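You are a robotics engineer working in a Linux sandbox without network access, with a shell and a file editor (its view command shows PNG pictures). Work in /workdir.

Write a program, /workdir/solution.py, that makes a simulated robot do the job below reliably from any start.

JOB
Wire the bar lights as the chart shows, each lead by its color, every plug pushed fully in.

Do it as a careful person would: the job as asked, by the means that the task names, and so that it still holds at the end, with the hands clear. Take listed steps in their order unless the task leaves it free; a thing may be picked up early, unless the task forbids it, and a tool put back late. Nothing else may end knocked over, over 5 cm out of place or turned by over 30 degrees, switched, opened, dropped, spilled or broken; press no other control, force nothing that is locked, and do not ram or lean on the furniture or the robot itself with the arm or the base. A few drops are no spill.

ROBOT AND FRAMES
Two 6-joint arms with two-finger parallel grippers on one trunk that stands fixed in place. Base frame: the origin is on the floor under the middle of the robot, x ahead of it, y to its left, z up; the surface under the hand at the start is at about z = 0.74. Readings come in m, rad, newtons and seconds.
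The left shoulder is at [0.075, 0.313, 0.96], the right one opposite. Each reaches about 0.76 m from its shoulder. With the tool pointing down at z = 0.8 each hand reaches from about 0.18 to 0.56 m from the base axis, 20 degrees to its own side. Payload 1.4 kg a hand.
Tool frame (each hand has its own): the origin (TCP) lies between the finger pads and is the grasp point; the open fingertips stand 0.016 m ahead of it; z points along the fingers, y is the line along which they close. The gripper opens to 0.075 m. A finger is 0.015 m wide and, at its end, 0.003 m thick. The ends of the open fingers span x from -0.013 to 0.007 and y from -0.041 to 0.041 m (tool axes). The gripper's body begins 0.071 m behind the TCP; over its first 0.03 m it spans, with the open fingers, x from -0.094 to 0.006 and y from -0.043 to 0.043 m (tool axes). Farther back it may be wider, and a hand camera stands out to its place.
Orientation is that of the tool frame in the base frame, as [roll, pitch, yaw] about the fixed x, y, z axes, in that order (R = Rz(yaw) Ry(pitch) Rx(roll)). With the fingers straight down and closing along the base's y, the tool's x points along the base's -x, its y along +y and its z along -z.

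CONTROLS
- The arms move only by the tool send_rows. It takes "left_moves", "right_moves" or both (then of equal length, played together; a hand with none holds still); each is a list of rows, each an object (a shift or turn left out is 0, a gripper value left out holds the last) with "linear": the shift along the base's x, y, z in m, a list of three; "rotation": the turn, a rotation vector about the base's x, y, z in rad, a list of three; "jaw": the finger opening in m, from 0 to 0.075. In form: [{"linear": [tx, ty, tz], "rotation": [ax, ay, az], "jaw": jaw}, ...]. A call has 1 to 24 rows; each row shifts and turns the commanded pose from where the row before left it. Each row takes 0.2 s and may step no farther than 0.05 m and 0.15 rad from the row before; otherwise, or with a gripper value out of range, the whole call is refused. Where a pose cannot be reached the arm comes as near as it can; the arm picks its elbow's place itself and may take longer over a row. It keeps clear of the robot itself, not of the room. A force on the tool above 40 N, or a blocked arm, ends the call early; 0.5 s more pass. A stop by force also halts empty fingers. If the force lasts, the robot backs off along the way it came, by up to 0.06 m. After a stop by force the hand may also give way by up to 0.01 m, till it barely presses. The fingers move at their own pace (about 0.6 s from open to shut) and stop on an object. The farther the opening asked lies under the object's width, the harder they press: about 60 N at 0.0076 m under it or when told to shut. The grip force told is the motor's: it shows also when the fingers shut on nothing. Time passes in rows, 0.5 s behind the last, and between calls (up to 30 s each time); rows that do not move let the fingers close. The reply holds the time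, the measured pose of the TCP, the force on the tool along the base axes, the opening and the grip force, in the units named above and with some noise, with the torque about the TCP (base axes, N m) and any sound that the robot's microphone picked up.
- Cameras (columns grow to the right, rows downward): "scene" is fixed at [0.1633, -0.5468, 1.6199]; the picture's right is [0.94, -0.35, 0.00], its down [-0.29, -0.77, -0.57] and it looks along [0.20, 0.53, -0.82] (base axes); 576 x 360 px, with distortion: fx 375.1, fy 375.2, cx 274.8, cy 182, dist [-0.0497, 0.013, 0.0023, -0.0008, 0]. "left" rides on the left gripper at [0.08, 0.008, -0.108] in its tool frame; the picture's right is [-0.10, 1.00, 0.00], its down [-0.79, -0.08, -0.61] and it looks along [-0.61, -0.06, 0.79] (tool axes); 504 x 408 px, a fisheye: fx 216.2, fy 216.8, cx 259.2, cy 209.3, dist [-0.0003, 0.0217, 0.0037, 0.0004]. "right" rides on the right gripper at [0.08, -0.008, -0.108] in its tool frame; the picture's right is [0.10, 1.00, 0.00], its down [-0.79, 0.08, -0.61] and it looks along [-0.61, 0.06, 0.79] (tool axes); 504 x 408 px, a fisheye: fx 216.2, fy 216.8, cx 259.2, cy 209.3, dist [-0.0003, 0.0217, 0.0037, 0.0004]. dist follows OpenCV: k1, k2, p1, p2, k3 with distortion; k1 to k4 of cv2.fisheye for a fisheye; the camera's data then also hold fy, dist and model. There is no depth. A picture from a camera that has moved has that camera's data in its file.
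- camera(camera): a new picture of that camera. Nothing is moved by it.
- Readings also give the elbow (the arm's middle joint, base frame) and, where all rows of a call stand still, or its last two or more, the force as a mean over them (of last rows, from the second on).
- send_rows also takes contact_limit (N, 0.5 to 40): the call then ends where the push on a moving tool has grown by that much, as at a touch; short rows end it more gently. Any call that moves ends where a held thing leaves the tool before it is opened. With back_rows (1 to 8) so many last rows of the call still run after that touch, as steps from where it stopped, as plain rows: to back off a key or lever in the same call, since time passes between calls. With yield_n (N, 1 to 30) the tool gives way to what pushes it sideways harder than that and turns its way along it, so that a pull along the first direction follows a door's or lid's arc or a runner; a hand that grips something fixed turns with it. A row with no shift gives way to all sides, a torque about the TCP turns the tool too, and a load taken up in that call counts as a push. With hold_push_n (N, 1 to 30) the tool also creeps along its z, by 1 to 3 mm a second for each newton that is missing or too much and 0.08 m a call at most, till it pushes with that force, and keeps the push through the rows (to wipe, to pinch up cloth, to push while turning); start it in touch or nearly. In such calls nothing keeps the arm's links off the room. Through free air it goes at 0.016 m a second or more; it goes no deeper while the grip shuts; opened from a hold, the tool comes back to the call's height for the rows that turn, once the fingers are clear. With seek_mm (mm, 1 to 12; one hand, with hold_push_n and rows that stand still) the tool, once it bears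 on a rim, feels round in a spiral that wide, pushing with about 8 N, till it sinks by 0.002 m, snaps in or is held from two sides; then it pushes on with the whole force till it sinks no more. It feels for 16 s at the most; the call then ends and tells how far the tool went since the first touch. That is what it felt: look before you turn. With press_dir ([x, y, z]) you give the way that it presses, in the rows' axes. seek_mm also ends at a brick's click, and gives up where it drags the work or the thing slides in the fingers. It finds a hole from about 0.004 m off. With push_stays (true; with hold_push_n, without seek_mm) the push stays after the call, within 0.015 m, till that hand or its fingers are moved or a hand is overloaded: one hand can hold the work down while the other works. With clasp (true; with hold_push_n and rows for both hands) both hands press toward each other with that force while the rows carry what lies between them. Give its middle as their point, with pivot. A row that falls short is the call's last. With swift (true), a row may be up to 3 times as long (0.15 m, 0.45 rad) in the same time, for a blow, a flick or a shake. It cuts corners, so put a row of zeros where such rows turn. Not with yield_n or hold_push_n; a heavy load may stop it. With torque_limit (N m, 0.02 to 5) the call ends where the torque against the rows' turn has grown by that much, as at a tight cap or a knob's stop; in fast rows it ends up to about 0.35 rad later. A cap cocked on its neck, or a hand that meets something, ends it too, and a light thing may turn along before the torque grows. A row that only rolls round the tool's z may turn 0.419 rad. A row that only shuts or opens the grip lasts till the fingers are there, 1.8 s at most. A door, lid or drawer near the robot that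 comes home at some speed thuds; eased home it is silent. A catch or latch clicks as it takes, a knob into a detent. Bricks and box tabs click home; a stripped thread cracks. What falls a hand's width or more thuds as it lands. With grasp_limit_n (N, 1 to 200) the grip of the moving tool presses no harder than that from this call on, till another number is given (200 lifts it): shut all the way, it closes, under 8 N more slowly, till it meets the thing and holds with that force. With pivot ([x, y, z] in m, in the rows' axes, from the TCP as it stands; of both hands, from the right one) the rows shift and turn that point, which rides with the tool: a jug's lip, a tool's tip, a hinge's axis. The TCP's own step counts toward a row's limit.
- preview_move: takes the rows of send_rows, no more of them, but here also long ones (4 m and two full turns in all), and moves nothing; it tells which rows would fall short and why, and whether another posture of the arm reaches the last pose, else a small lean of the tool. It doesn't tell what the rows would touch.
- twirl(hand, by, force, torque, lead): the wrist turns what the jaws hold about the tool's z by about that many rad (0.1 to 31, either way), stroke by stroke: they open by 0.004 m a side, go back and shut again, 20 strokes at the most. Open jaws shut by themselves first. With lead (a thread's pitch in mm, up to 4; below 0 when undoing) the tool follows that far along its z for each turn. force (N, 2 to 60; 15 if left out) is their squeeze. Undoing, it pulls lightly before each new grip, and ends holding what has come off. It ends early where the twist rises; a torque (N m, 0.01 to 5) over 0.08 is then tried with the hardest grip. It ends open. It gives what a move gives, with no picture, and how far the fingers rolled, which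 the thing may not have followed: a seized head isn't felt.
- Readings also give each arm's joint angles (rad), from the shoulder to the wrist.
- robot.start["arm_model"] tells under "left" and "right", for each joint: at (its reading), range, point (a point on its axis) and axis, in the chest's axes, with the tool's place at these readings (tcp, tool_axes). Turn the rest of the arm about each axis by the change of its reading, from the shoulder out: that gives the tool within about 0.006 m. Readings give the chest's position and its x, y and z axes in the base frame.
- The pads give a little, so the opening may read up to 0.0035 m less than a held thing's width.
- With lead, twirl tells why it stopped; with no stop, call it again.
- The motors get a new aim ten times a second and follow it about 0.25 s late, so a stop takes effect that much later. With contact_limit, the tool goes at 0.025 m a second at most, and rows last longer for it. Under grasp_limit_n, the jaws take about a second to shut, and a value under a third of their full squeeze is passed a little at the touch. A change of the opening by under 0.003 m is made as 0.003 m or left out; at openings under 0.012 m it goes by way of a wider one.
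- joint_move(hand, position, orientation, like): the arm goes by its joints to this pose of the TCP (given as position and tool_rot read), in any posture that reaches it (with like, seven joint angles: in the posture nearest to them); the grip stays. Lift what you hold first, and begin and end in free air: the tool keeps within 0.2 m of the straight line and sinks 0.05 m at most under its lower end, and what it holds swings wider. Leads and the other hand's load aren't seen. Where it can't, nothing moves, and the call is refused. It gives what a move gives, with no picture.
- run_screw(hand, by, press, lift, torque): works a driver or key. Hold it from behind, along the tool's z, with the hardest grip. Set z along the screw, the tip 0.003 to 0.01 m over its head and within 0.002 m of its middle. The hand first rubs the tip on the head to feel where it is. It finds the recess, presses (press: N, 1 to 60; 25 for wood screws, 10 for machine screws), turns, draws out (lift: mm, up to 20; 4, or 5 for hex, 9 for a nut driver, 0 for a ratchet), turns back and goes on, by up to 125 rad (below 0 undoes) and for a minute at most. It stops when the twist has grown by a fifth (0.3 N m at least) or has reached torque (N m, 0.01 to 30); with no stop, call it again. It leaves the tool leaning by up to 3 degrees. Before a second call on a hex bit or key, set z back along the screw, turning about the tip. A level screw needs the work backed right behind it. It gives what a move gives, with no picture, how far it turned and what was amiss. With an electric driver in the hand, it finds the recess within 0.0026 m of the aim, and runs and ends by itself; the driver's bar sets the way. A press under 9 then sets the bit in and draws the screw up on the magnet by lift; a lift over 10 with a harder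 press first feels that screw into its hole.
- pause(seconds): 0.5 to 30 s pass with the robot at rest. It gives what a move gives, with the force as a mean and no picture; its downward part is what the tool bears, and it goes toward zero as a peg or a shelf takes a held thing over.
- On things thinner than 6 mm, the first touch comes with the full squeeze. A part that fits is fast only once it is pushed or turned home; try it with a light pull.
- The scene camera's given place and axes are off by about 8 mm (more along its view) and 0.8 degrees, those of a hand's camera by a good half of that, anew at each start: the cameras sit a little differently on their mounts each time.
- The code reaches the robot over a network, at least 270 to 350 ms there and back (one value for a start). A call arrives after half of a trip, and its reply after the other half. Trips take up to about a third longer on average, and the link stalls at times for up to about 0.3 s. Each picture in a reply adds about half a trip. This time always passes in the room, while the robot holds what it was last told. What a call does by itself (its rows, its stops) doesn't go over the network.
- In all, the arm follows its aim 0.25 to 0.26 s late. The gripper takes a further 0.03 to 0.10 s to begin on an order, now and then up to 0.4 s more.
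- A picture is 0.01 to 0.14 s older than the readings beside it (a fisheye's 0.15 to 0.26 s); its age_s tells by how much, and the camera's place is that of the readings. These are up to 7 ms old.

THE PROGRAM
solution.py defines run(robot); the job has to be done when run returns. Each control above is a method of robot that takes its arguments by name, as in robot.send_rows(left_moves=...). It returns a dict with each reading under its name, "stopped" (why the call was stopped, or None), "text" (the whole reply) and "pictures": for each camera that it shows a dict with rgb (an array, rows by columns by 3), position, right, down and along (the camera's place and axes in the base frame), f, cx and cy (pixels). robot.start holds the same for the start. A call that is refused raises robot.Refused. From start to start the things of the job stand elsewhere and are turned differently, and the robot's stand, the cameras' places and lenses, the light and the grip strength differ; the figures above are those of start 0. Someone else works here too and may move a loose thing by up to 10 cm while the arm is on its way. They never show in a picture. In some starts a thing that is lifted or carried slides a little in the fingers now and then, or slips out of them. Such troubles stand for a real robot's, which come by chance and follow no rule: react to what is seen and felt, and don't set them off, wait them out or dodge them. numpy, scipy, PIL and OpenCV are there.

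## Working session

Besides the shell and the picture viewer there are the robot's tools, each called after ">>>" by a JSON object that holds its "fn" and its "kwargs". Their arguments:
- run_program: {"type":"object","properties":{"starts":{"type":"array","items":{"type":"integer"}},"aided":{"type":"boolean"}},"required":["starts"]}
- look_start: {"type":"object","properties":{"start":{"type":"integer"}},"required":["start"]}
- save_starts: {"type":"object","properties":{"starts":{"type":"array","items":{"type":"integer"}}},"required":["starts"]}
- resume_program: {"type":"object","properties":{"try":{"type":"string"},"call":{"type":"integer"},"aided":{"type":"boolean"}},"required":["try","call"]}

Start 0 reads:
time: 0.0
left_position: [0.236, 0.4968, 0.9803]
left_tool_rot: [3.135, 0.004, -3.133]
left_contact_force: [0.1, 0.4, -0.3]
left_moment: [-0.02, 0.02, 0.01]
left_grip_width: 0.0751
left_gripper_force: 0.0
left_joint angles: [-0.728, 0.08, 0.0, 1.74, 1.314, 1.574, -0.721]
left_elbow: [0.091, 0.3271, 1.223]
right_position: [0.287, -0.4263, 0.9785]
right_tool_rot: [3.131, -0.009, 3.138]
right_contact_force: [0.0, 0.0, 0.2]
right_moment: [-0.03, 0.0, 0.03]
right_grip_width: 0.0751
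right_gripper_force: 0.0
right_joint angles: [-0.44, 0.113, 0.0, 1.714, 1.326, 1.566, -0.436]
right_elbow: [0.105, -0.3211, 1.2218]
chest position: [0.0, -0.0, 0.96]
chest axes: [[1.0, 0.0, 0.0], [0.0, 1.0, 0.0], [0.0, 0.0, 1.0]]
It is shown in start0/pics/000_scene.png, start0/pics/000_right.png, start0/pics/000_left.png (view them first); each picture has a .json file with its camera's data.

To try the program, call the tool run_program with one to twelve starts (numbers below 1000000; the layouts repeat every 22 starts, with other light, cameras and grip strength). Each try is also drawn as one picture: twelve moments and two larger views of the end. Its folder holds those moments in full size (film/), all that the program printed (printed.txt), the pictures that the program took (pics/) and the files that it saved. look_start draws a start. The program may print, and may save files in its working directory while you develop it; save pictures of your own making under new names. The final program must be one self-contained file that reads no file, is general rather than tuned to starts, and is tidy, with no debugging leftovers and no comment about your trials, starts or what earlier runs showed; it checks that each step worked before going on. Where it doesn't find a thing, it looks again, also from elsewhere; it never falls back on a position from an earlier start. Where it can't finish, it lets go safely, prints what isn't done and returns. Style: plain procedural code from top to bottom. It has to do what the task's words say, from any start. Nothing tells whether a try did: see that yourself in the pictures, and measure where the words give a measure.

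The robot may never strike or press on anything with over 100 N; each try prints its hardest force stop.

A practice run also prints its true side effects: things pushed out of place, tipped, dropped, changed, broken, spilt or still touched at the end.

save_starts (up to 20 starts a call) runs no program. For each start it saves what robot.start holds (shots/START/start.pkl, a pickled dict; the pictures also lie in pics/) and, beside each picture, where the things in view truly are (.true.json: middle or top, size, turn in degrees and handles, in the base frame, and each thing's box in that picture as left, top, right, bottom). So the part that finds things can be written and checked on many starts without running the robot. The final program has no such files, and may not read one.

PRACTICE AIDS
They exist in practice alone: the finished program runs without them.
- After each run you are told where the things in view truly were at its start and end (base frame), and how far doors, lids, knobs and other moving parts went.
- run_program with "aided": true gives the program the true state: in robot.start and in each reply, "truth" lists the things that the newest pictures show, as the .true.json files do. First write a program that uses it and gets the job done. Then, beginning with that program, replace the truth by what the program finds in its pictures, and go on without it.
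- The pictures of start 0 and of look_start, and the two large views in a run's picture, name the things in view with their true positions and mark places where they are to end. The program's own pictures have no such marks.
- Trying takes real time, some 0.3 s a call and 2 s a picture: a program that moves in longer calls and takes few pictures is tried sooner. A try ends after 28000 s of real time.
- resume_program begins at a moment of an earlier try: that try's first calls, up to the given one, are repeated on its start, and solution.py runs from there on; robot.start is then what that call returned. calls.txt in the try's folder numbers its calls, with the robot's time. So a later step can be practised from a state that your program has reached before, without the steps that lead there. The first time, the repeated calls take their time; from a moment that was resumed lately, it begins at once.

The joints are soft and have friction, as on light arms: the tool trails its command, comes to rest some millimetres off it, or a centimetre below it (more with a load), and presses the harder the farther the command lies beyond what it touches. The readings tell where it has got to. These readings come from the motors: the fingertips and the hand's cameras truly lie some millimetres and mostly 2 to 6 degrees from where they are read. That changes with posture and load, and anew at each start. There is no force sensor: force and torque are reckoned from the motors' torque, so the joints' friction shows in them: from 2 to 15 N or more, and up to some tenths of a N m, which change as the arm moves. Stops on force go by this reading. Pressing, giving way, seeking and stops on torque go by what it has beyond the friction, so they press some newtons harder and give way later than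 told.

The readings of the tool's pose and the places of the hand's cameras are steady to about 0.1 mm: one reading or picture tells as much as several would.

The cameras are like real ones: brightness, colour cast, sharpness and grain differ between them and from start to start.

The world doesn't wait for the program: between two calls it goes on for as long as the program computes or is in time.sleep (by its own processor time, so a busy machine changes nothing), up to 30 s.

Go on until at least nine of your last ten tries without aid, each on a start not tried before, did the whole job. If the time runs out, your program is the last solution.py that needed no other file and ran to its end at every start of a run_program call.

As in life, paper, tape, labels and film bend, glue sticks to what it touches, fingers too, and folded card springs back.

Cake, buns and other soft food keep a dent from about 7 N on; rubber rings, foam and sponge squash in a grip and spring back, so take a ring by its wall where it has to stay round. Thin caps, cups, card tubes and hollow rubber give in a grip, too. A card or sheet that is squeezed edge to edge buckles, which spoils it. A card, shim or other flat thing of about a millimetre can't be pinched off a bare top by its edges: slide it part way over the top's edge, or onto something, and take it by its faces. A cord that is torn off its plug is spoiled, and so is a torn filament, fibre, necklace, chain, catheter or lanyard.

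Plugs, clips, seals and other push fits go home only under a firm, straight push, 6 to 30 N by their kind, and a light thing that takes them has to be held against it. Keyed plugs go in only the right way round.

```bash
cd /workdir; ls -laR . | head -50; cat start0/pics/*.json; nproc; free -g; python3 -c "import sys, cv2, scipy, numpy; print(sys.version, cv2.__version__, scipy.__version__, numpy.__version__)"
```

```text
.:
total 16
drwxr-xr-x  4 agent agent 4096 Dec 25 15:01 .
drwxr-xr-x 22 root  root  4096 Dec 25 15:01 ..
drwxr-xr-x  2 agent agent 4096 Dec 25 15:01 pics
drwxr-xr-x  3 agent agent 4096 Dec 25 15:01 start0

./pics:
total 8
drwxr-xr-x 2 agent agent 4096 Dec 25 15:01 .
drwxr-xr-x 4 agent agent 4096 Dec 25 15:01 ..

./start0:
total 12
drwxr-xr-x 3 agent agent 4096 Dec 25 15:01 .
drwxr-xr-x 4 agent agent 4096 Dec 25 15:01 ..
drwxr-xr-x 2 agent agent 4096 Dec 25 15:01 pics

./start0/pics:
total 980
drwxr-xr-x 2 agent agent   4096 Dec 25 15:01 .
drwxr-xr-x 3 agent agent   4096 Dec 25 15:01 ..
-rw-r--r-- 1 agent agent    273 Jan  1  1970 000_left.json
-rw-r--r-- 1 agent agent 327149 Jan  1  1970 000_left.png
-rw-r--r-- 1 agent agent    274 Jan  1  1970 000_right.json
-rw-r--r-- 1 agent agent 314576 Jan  1  1970 000_right.png
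-rw-r--r-- 1 agent agent    276 Jan  1  1970 000_scene.json
-rw-r--r-- 1 agent agent 336953 Jan  1  1970 000_scene.png
{"position": [0.1549, 0.503, 1.0873], "right": [0.0889, 0.996, 0.0096], "down": [0.7871, -0.0761, 0.6121], "along": [0.6104, -0.0469, -0.7907], "f": 216.2, "cx": 259.2, "cy": 209.3, "fy": 216.8, "dist": [-0.0003, 0.0217, 0.0037, 0.0004], "model": "fisheye", "age_s": 0.175}{"position": [0.2077, -0.4349, 1.0871], "right": [-0.0941, 0.9954, 0.013], "down": [0.7936, 0.0671, 0.6049], "along": [0.6013, 0.0671, -0.7962], "f": 216.2, "cx": 259.2, "cy": 209.3, "fy": 216.8, "dist": [-0.0003, 0.0217, 0.0037, 0.0004], "model": "fisheye", "age_s": 0.211}{"position": [0.1633, -0.5468, 1.6199], "right": [0.937, -0.3494, 0.0], "down": [-0.2877, -0.7715, -0.5675], "along": [0.1983, 0.5317, -0.8234], "f": 375.1, "cx": 274.8, "cy": 182.0, "fy": 375.2, "dist": [-0.0497, 0.013, 0.0023, -0.0008, 0], "model": "radial", "age_s": 0.116}2
               total        used        free      shared  buff/cache   available
Mem:               3           0           3           0           0           3
Swap:              0           0           0
3.13.15 (main, Aug  5 2026, 12:25:43) [GCC 15.3.0] 4.12.0 1.16.1 2.3.5
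```

View /workdir/start0/pics/000_scene.png

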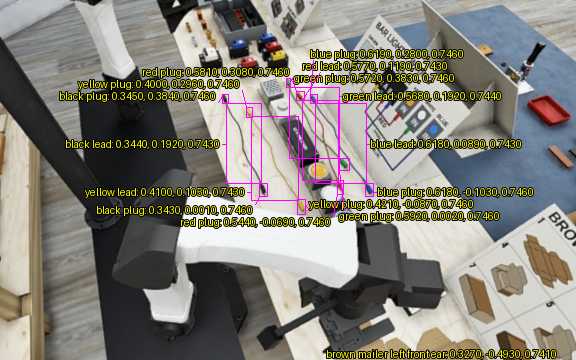

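View /workdir/start0/pics/000_right.png

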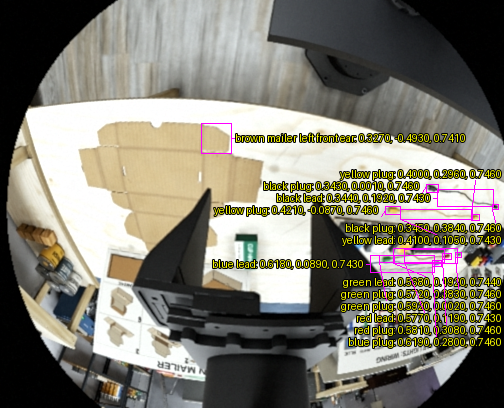

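View /workdir/start0/pics/000_left.png

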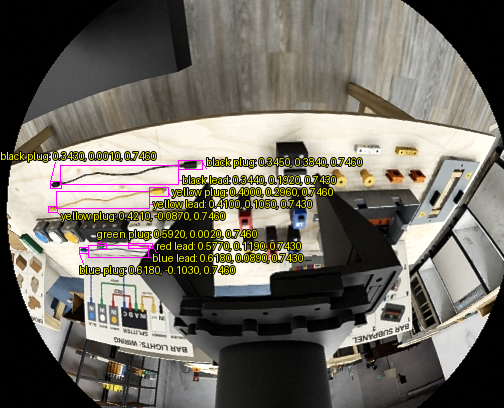

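>>> {"fn": "save_starts", "kwargs": {"starts": [0,1,2,3,4,5,6,7,8,9,10,11,12,13,14,15,16,17,18,19]}}

```text
shots/0: start.pkl, pics/000_scene.true.json, pics/000_right.true.json, pics/000_left.true.json
shots/1: start.pkl, pics/000_scene.true.json, pics/000_right.true.json, pics/000_left.true.json
shots/2: start.pkl, pics/000_scene.true.json, pics/000_right.true.json, pics/000_left.true.json
shots/3: start.pkl, pics/000_scene.true.json, pics/000_right.true.json, pics/000_left.true.json
shots/4: start.pkl, pics/000_scene.true.json, pics/000_right.true.json, pics/000_left.true.json
shots/5: start.pkl, pics/000_scene.true.json, pics/000_right.true.json, pics/000_left.true.json
shots/6: start.pkl, pics/000_scene.true.json, pics/000_right.true.json, pics/000_left.true.json
shots/7: start.pkl, pics/000_scene.true.json, pics/000_right.true.json, pics/000_left.true.json
shots/8: start.pkl, pics/000_scene.true.json, pics/000_right.true.json, pics/000_left.true.json
shots/9: start.pkl, pics/000_scene.true.json, pics/000_right.true.json, pics/000_left.true.json
shots/10: start.pkl, pics/000_scene.true.json, pics/000_right.true.json, pics/000_left.true.json
shots/11: start.pkl, pics/000_scene.true.json, pics/000_right.true.json, pics/000_left.true.json
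shots/12: start.pkl, pics/000_scene.true.json, pics/000_right.true.json, pics/000_left.true.json
shots/13: start.pkl, pics/000_scene.true.json, pics/000_right.true.json, pics/000_left.true.json
shots/14: start.pkl, pics/000_scene.true.json, pics/000_right.true.json, pics/000_left.true.json
shots/15: start.pkl, pics/000_scene.true.json, pics/000_right.true.json, pics/000_left.true.json
shots/16: start.pkl, pics/000_scene.true.json, pics/000_right.true.json, pics/000_left.true.json
shots/17: start.pkl, pics/000_scene.true.json, pics/000_right.true.json, pics/000_left.true.json
shots/18: start.pkl, pics/000_scene.true.json, pics/000_right.true.json, pics/000_left.true.json
shots/19: start.pkl, pics/000_scene.true.json, pics/000_right.true.json, pics/000_left.true.json
```

>>> {"fn": "look_start", "kwargs": {"start": 1}}

```text
time: 0.0
left_position: [0.2653, 0.4561, 0.9758]
left_tool_rot: [3.124, -0.007, -3.134]
left_contact_force: [-0.2, -0.2, 0.0]
left_moment: [-0.02, 0.02, -0.03]
left_grip_width: 0.0749
left_gripper_force: 0.1
left_joint angles: [-0.55, 0.082, 0.0, 1.758, 1.3, 1.59, -0.543]
left_elbow: [0.096, 0.3222, 1.2231]
right_position: [0.2974, -0.1522, 1.0284]
right_tool_rot: [3.124, 0.005, -3.141]
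right_contact_force: [-0.1, -0.9, 0.0]
right_moment: [0.0, 0.04, 0.0]
right_grip_width: 0.0749
right_gripper_force: 0.0
right_joint angles: [0.478, 0.182, 0.0, 1.435, 1.515, 1.559, 0.478]
right_elbow: [0.1201, -0.2692, 1.2202]
chest position: [0.0, -0.0001, 0.9599]
chest axes: [[1.0, 0.0, 0.0], [0.0, 1.0, 0.0], [0.0, 0.0, 1.0]]
pictures: runs/002_start1/pics/000_scene.png, runs/002_start1/pics/000_right.png, runs/002_start1/pics/000_left.png
```

```bash
cd /workdir; ls -R shots/0 runs; cat shots/0/pics/000_scene.true.json; echo; python3 -c "
import pickle
d=pickle.load(open('shots/0/start.pkl','rb'))
for k,v in d.items():
    if k=='pictures':
        for c,p in v.items(): print(c,{a:(b if a!='rgb' else b.shape) for a,b in p.items()})
    else: print(k, v)
"
```

```text
runs:
002_start1

runs/002_start1:
pics

runs/002_start1/pics:
000_left.json
000_left.png
000_right.json
000_right.png
000_scene.json
000_scene.png

shots/0:
pics
start.pkl

shots/0/pics:
000_left.json
000_left.png
000_left.true.json
000_right.json
000_right.png
000_right.true.json
000_scene.json
000_scene.png
000_scene.true.json
{"time_s": 0.0, "things": [{"name": "black lead", "centre": [0.344, 0.192, 0.743], "corners": [[0.345, 0.363, 0.746], [0.345, 0.363, 0.746], [0.343, 0.021, 0.746], [0.343, 0.021, 0.746]], "top_z": 0.746, "box": [226, 103, 261, 183]}, {"name": "black plug", "centre": [0.345, 0.384, 0.746], "size": [0.012, 0.012, 0.046], "yaw": -31.0, "tilt": 90, "foot_top_z": [0.74, 0.752], "box": [222, 94, 228, 103]}, {"name": "black plug", "centre": [0.343, 0.001, 0.746], "size": [0.012, 0.012, 0.046], "yaw": -9.0, "tilt": 90, "foot_top_z": [0.74, 0.752], "box": [259, 183, 267, 196]}, {"name": "yellow lead", "centre": [0.41, 0.105, 0.743], "corners": [[0.401, 0.276, 0.746], [0.401, 0.276, 0.746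], [0.419, -0.066, 0.746], [0.419, -0.066, 0.746]], "top_z": 0.746, "box": [251, 116, 298, 200]}, {"name": "yellow plug", "centre": [0.4, 0.296, 0.746], "size": [0.012, 0.012, 0.046], "yaw": -36.0, "tilt": 90, "foot_top_z": [0.74, 0.752], "box": [246, 107, 252, 117]}, {"name": "yellow plug", "centre": [0.421, -0.087, 0.746], "size": [0.012, 0.012, 0.046], "yaw": -55.0, "tilt": 90, "foot_top_z": [0.74, 0.752], "box": [297, 199, 305, 214]}, {"name": "green lead", "centre": [0.568, 0.192, 0.744], "corners": [[0.568, 0.362, 0.746], [0.568, 0.362, 0.746], [0.588, 0.023, 0.746], [0.588, 0.023, 0.746]], "top_z": 0.746, "box": [289, 87, 339, 158]}, {"name": "green plug", "centre": [0.572, 0.383, 0.746], "size": [0.012, 0.012, 0.046], "yaw": -104.0, "tilt": 90, "foot_top_z": [0.74, 0.752], "box": [286, 78, 290, 87]}, {"name": "green plug", "centre": [0.592, 0.002, 0.746], "size": [0.012, 0.012, 0.046], "yaw": -80.0, "tilt": 89, "foot_top_z": [0.74, 0.752], "box": [339, 158, 349, 170]}, {"name": "red lead", "centre": [0.577, 0.119, 0.743], "corners": [[0.584, 0.288, 0.746], [0.548, -0.049, 0.746], [0.548, -0.049, 0.746], [0.584, 0.288, 0.746]], "top_z": 0.746, "box": [302, 100, 338, 180]}, {"name": "red plug", "centre": [0.581, 0.308, 0.746], "size": [0.012, 0.012, 0.046], "yaw": -172.0, "tilt": 90, "foot_top_z": [0.74, 0.752], "box": [296, 91, 304, 100]}, {"name": "red plug", "centre": [0.544, -0.069, 0.746], "size": [0.012, 0.012, 0.046], "yaw": 7.0, "tilt": 90, "foot_top_z": [0.74, 0.752], "box": [337, 180, 343, 194]}, {"name": "blue lead", "centre": [0.618, 0.089, 0.743], "corners": [[0.619, 0.26, 0.746], [0.619, 0.26, 0.746], [0.618, -0.082, 0.746], [0.618, -0.082, 0.746]], "top_z": 0.746, "box": [315, 103, 366, 183]}, {"name": "blue plug", "centre": [0.619, 0.28, 0.746], "size":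 [0.012, 0.012, 0.046], "yaw": 13.0, "tilt": 90, "foot_top_z": [0.74, 0.752], "box": [310, 94, 317, 103]}, {"name": "blue plug", "centre": [0.618, -0.103, 0.746], "size": [0.012, 0.012, 0.046], "yaw": 11.0, "tilt": 90, "foot_top_z": [0.74, 0.752], "box": [365, 183, 373, 196]}, {"name": "brown mailer left front ear", "centre": [0.327, -0.493, 0.741], "handles": [[0.331, -0.476, 0.741]], "moves": "turns", "axis": [1.0, 0.0, 0.0], "pivot": [0.325, -0.515, 0.741], "now": -0.0, "shut_open": [90.0, 0.0], "box": [326, 363, 346, 376]}]}
stopped None
text time: 0.0
left_position: [0.236, 0.4968, 0.9803]
left_tool_rot: [3.135, 0.004, -3.133]
left_contact_force: [0.1, 0.4, -0.3]
left_moment: [-0.02, 0.02, 0.01]
left_grip_width: 0.0751
left_gripper_force: 0.0
left_joint angles: [-0.728, 0.08, 0.0, 1.74, 1.314, 1.574, -0.721]
left_elbow: [0.091, 0.3271, 1.223]
right_position: [0.287, -0.4263, 0.9785]
right_tool_rot: [3.131, -0.009, 3.138]
right_contact_force: [0.0, 0.0, 0.2]
right_moment: [-0.03, 0.0, 0.03]
right_grip_width: 0.0751
right_gripper_force: 0.0
right_joint angles: [-0.44, 0.113, 0.0, 1.714, 1.326, 1.566, -0.436]
right_elbow: [0.105, -0.3211, 1.2218]
chest position: [0.0, -0.0, 0.96]
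chest axes: [[1.0, 0.0, 0.0], [0.0, 1.0, 0.0], [0.0, 0.0, 1.0]]
time 0.0
left_position [0.236, 0.4968, 0.9803]
left_tool_rot [3.135, 0.004, -3.133]
left_contact_force [0.1, 0.4, -0.3]
left_moment [-0.02, 0.02, 0.01]
left_grip_width 0.0751
left_gripper_force 0.0
left_joint angles [-0.728, 0.08, 0.0, 1.74, 1.314, 1.574, -0.721]
left_elbow [0.091, 0.3271, 1.223]
right_position [0.287, -0.4263, 0.9785]
right_tool_rot [3.131, -0.009, 3.138]
right_contact_force [0.0, 0.0, 0.2]
right_moment [-0.03, 0.0, 0.03]
right_grip_width 0.0751
right_gripper_force 0.0
right_joint angles [-0.44, 0.113, 0.0, 1.714, 1.326, 1.566, -0.436]
right_elbow [0.105, -0.3211, 1.2218]
chest position [0.0, -0.0, 0.96]
chest axes [[1.0, 0.0, 0.0], [0.0, 1.0, 0.0], [0.0, 0.0, 1.0]]
scene {'position': array([ 0.1633, -0.5468,  1.6199]), 'right': array([ 0.937 , -0.3494,  0.    ]), 'down': array([-0.2877, -0.7715, -0.5675]), 'along': array([ 0.1983,  0.5317, -0.8234]), 'f': 375.1, 'cx': 274.8, 'cy': 182.0, 'fy': 375.2, 'dist': array([-0.0497,  0.013 ,  0.0023, -0.0008,  0.    ]), 'model': 'radial', 'age_s': 0.116, 'rgb': (360, 576, 3)}
right {'position': array([ 0.2077, -0.4349,  1.0871]), 'right': array([-0.0941,  0.9954,  0.013 ]), 'down': array([0.7936, 0.0671, 0.6049]), 'along': array([ 0.6013,  0.0671, -0.7962]), 'f': 216.2, 'cx': 259.2, 'cy': 209.3, 'fy': 216.8, 'dist': array([-0.0003,  0.0217,  0.0037,  0.0004]), 'model': 'fisheye', 'age_s': 0.211, 'rgb': (408, 504, 3)}
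left {'position': array([0.1549, 0.503 , 1.0873]), 'right': array([0.0889, 0.996 , 0.0096]), 'down': array([ 0.7871, -0.0761,  0.6121]), 'along': array([ 0.6104, -0.0469, -0.7907]), 'f': 216.2, 'cx': 259.2, 'cy': 209.3, 'fy': 216.8, 'dist': array([-0.0003,  0.0217,  0.0037,  0.0004]), 'model': 'fisheye', 'age_s': 0.175, 'rgb': (408, 504, 3)}
arm_model {'left': {'at': [-0.7285, 0.08063, 0.0, 1.74044, 1.31353, 1.57411, -0.72012], 'range': [[-2.58309, 3.01942], [-1.53589, 2.05949], [0.0, 0.0], [0.03491, 3.05433], [-1.53589, 1.53589], [0.03491, 3.10669], [-2.05949, 2.05949]], 'point': [[0.06, 0.3, -0.0409], [0.0749, 0.3133, 0.0], [0.0749, 0.3133, 0.0], [0.0908, 0.3275, 0.2631], [0.279, 0.4954, 0.2606], [0.3089, 0.522, 0.1869], [0.2795, 0.496, 0.1513]], 'axis': [[0.0, 0.0, -1.0], [-0.6657, 0.7462, 0.0], [0.0, 0.0, 0.0], [-0.6657, 0.7462, 0.0], [-0.6657, 0.7462, 0.0], [0.7462, 0.6657, 0.007], [-0.003, -0.0072, 1.0]], 'slides': [False, False, False, False, False, False, False], 'tcp': [0.2359, 0.4966, 0.0202], 'tool_axes': [[-1.0, -0.0083, -0.0031], [-0.0084, 0.9999, 0.0071], [0.003, 0.0072, -1.0]]}, 'right': {'at': [-0.4393, 0.11275, 0.0, 1.71356, 1.32662, 1.56556, -0.43563], 'range': [[-2.58309, 3.01942], [-1.53589, 2.05949], [0.0, 0.0], [0.03491, 3.05433], [-1.53589, 1.53589], [0.03491, 3.10669], [-2.05949, 2.05949]], 'point': [[0.06, -0.3, -0.0409], [0.0781, -0.3085, 0.0], [0.0781, -0.3085, 0.0], [0.105, -0.3211, 0.2623], [0.3333, -0.4284, 0.2584], [0.3682, -0.4449, 0.184], [0.3322, -0.4277, 0.1491]], 'axis': [[0.0, 0.0, 1.0], [0.4253, 0.905, 0.0], [0.0, 0.0, 0.0], [0.4253, 0.905, 0.0], [0.4253, 0.905, 0.0], [-0.905, 0.4253, 0.0115], [-0.0081, 0.0096, -0.9999]], 'slides': [False, False, False, False, False, False, False], 'tcp': [0.2871, -0.4263, 0.0185], 'tool_axes': [[-1.0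, 0.0037, 0.0082], [0.0038, 0.9999, 0.0096], [-0.0081, 0.0096, -0.9999]]}}
```

```bash
cd /workdir; mkdir -p v; python3 -c "
import cv2,numpy as np
im=cv2.imread('shots/0/pics/000_scene.png')
cv2.imwrite('v/a.png',cv2.resize(im,None,fx=3,fy=3,interpolation=cv2.INTER_CUBIC))
ims=[cv2.imread(f'shots/{i}/pics/000_scene.png') for i in range(20)]
cv2.imwrite('v/b.png',np.vstack([np.hstack(ims[i*3:i*3+3]) for i in range(3)]))
cv2.imwrite('v/c.png',np.vstack([np.hstack(ims[9+i*3:9+i*3+3]) for i in range(3)]))
"
```

```text
(no output)
```

View /workdir/v/a.png

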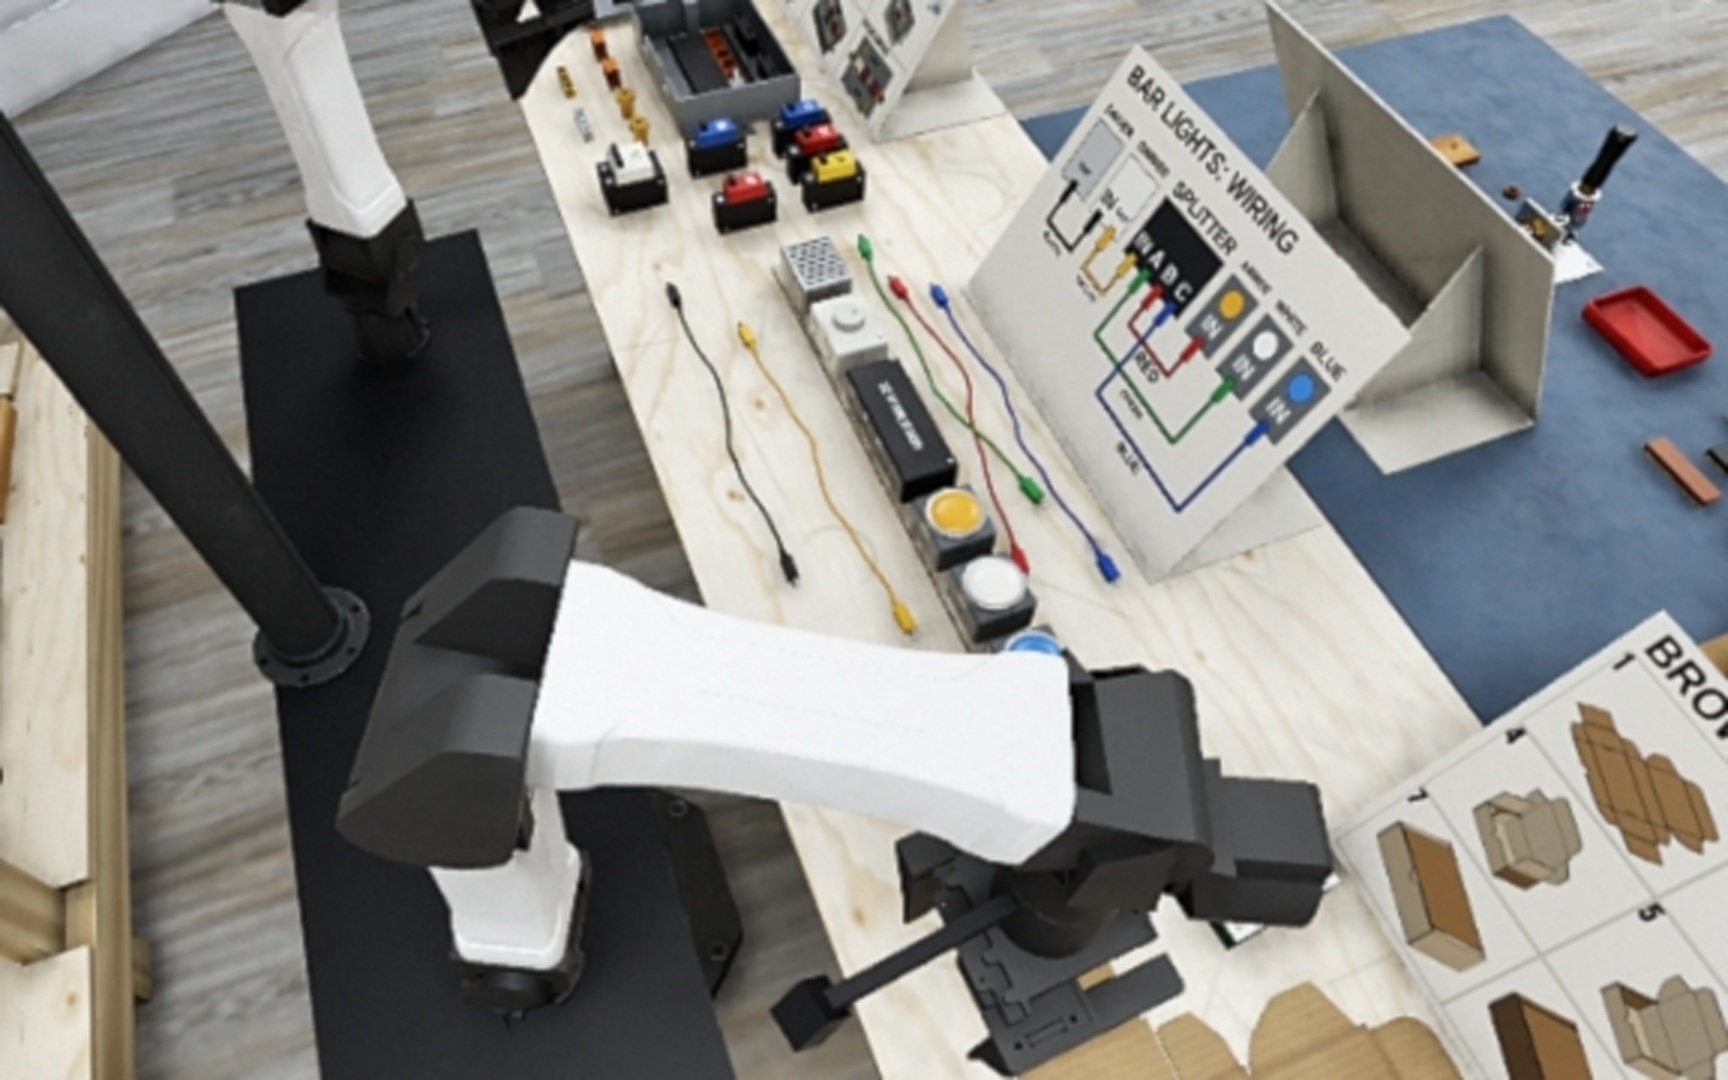

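View /workdir/v/b.png

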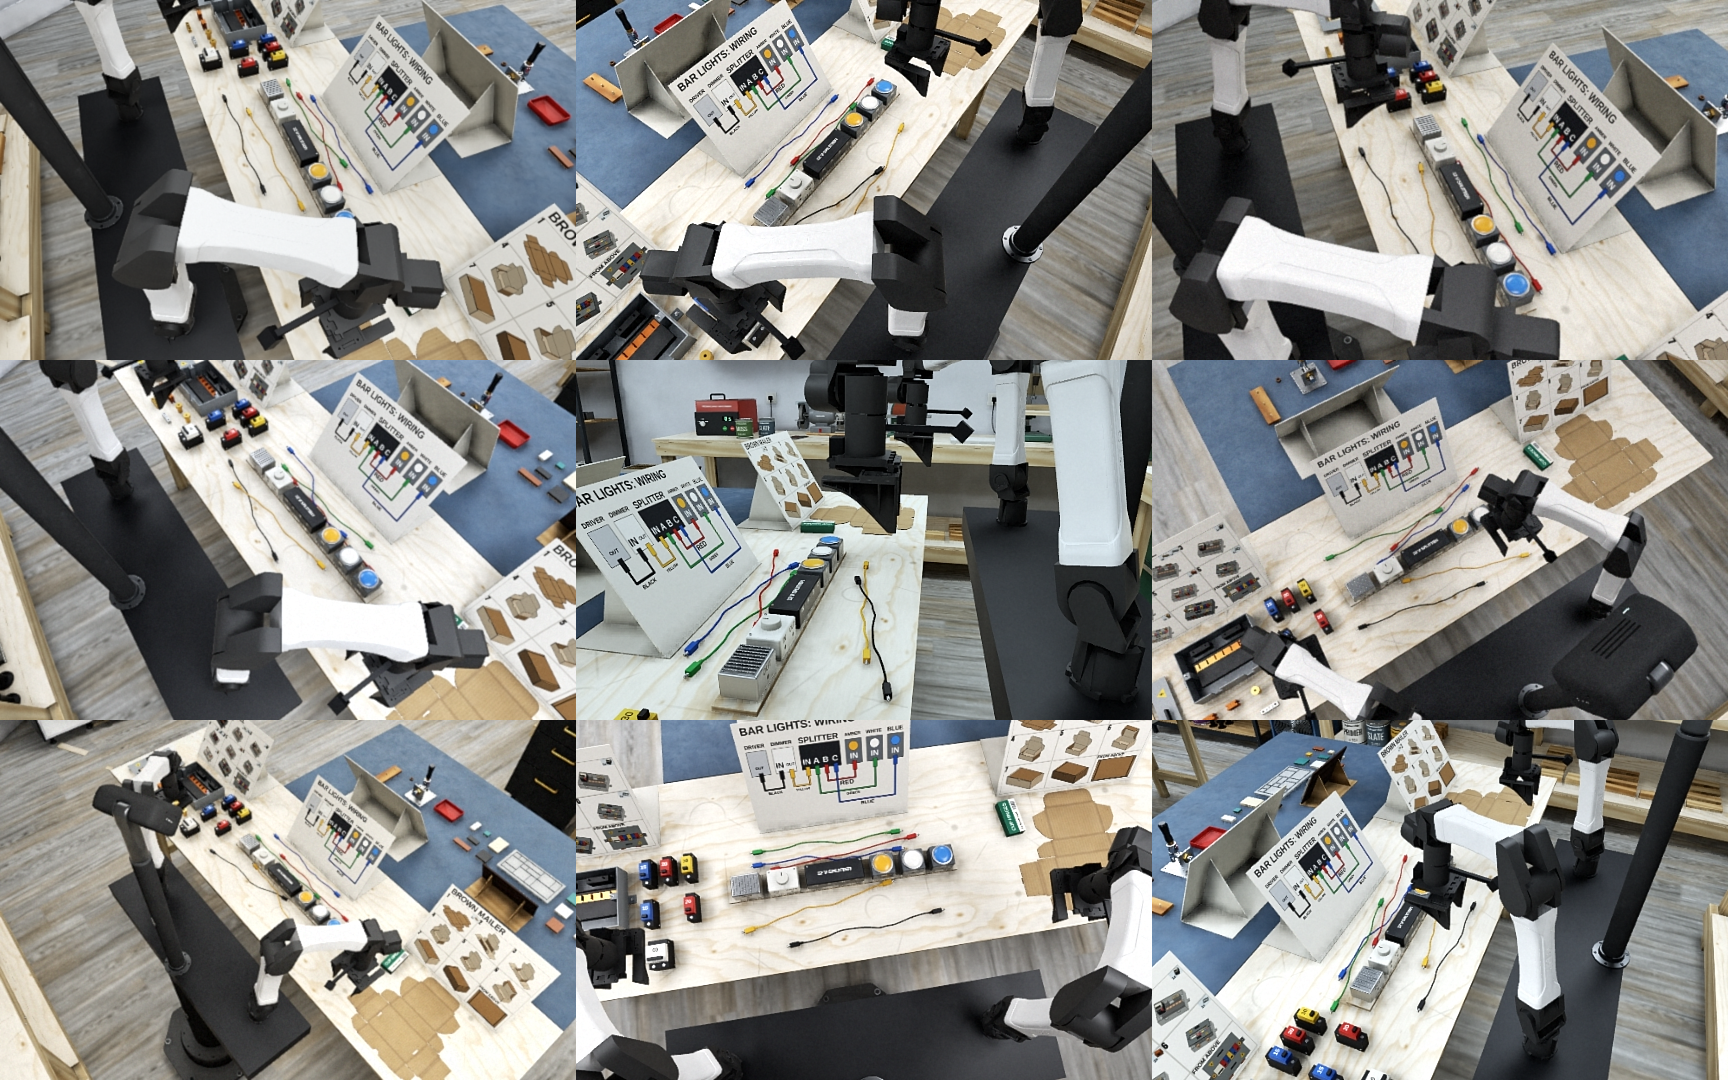

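View /workdir/v/c.png

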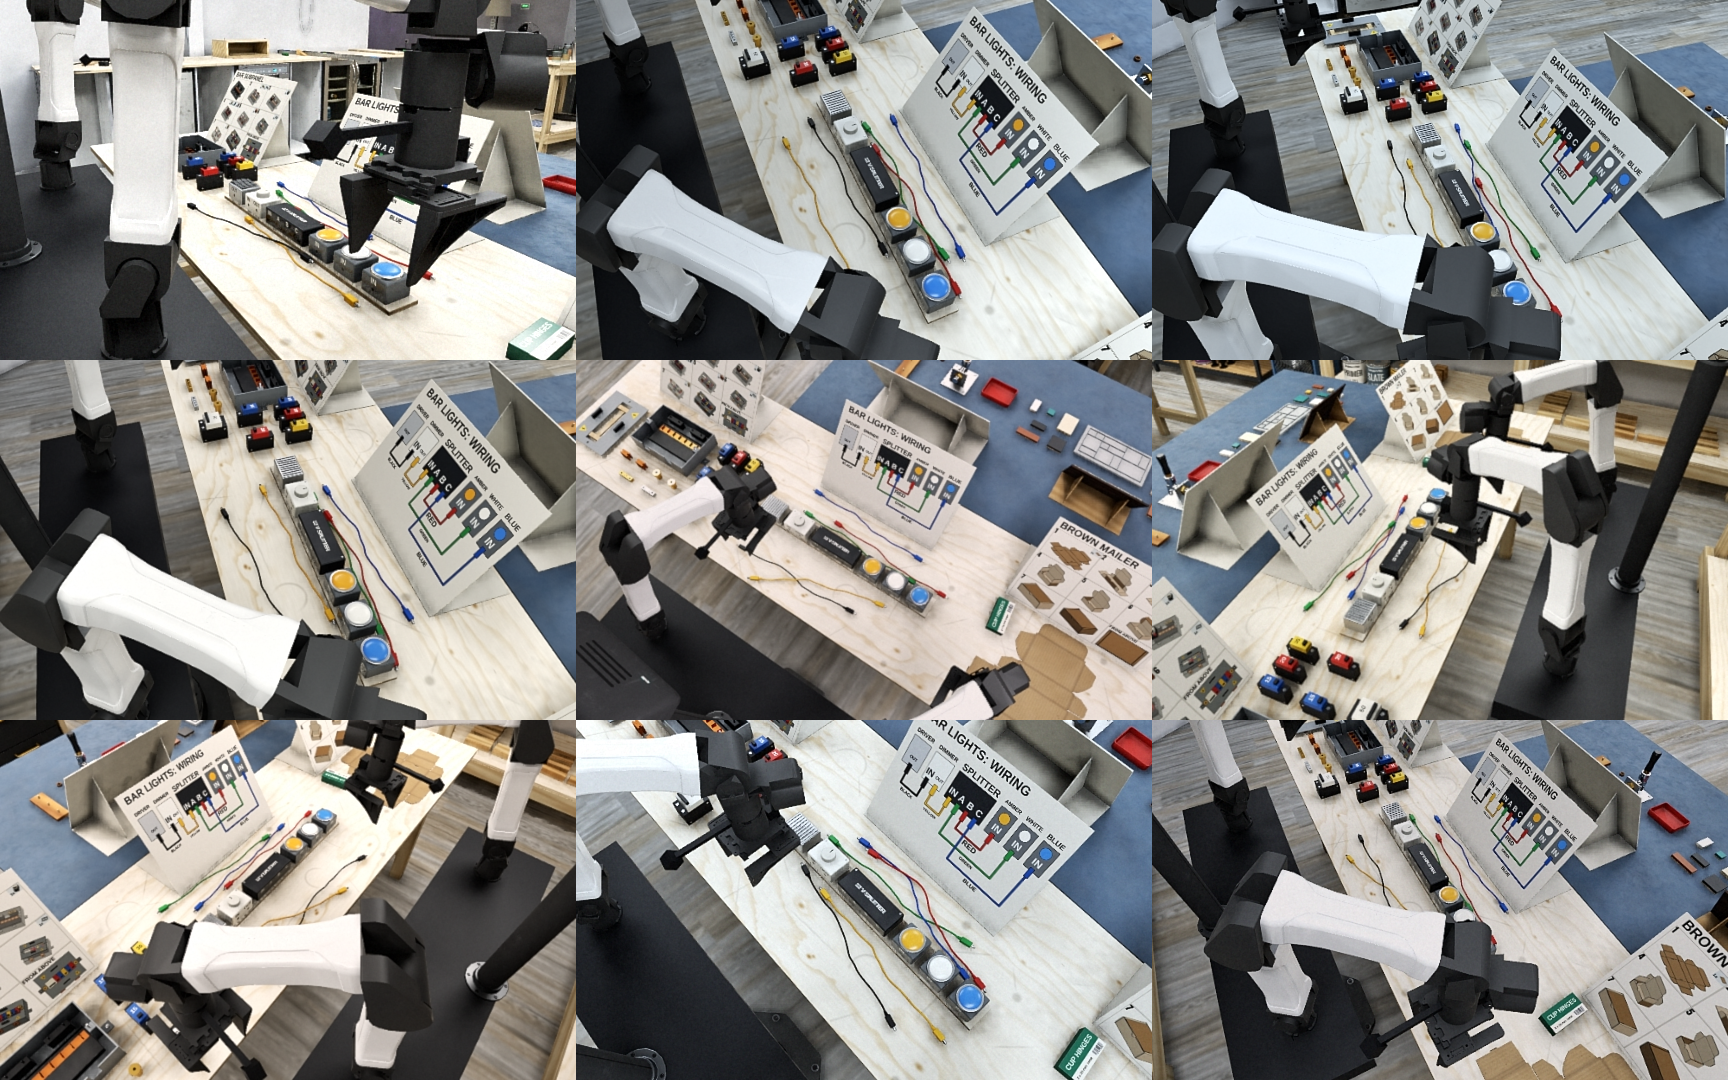

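>>> {"fn": "save_starts", "kwargs": {"starts": [20,21,22,23,24,25,26,27,28,29,30,31,32,33,34,35,36,37,38,39]}}

```text
shots/20: start.pkl, pics/000_scene.true.json, pics/000_right.true.json, pics/000_left.true.json
shots/21: start.pkl, pics/000_scene.true.json, pics/000_right.true.json, pics/000_left.true.json
shots/22: start.pkl, pics/000_scene.true.json, pics/000_right.true.json, pics/000_left.true.json
shots/23: start.pkl, pics/000_scene.true.json, pics/000_right.true.json, pics/000_left.true.json
shots/24: start.pkl, pics/000_scene.true.json, pics/000_right.true.json, pics/000_left.true.json
shots/25: start.pkl, pics/000_scene.true.json, pics/000_right.true.json, pics/000_left.true.json
shots/26: start.pkl, pics/000_scene.true.json, pics/000_right.true.json, pics/000_left.true.json
shots/27: start.pkl, pics/000_scene.true.json, pics/000_right.true.json, pics/000_left.true.json
shots/28: start.pkl, pics/000_scene.true.json, pics/000_right.true.json, pics/000_left.true.json
shots/29: start.pkl, pics/000_scene.true.json, pics/000_right.true.json, pics/000_left.true.json
shots/30: start.pkl, pics/000_scene.true.json, pics/000_right.true.json, pics/000_left.true.json
shots/31: start.pkl, pics/000_scene.true.json, pics/000_right.true.json, pics/000_left.true.json
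shots/32: start.pkl, pics/000_scene.true.json, pics/000_right.true.json, pics/000_left.true.json
shots/33: start.pkl, pics/000_scene.true.json, pics/000_right.true.json, pics/000_left.true.json
shots/34: start.pkl, pics/000_scene.true.json, pics/000_right.true.json, pics/000_left.true.json
shots/35: start.pkl, pics/000_scene.true.json, pics/000_right.true.json, pics/000_left.true.json
shots/36: start.pkl, pics/000_scene.true.json, pics/000_right.true.json, pics/000_left.true.json
shots/37: start.pkl, pics/000_scene.true.json, pics/000_right.true.json, pics/000_left.true.json
shots/38: start.pkl, pics/000_scene.true.json, pics/000_right.true.json, pics/000_left.true.json
shots/39: start.pkl, pics/000_scene.true.json, pics/000_right.true.json, pics/000_left.true.json
```

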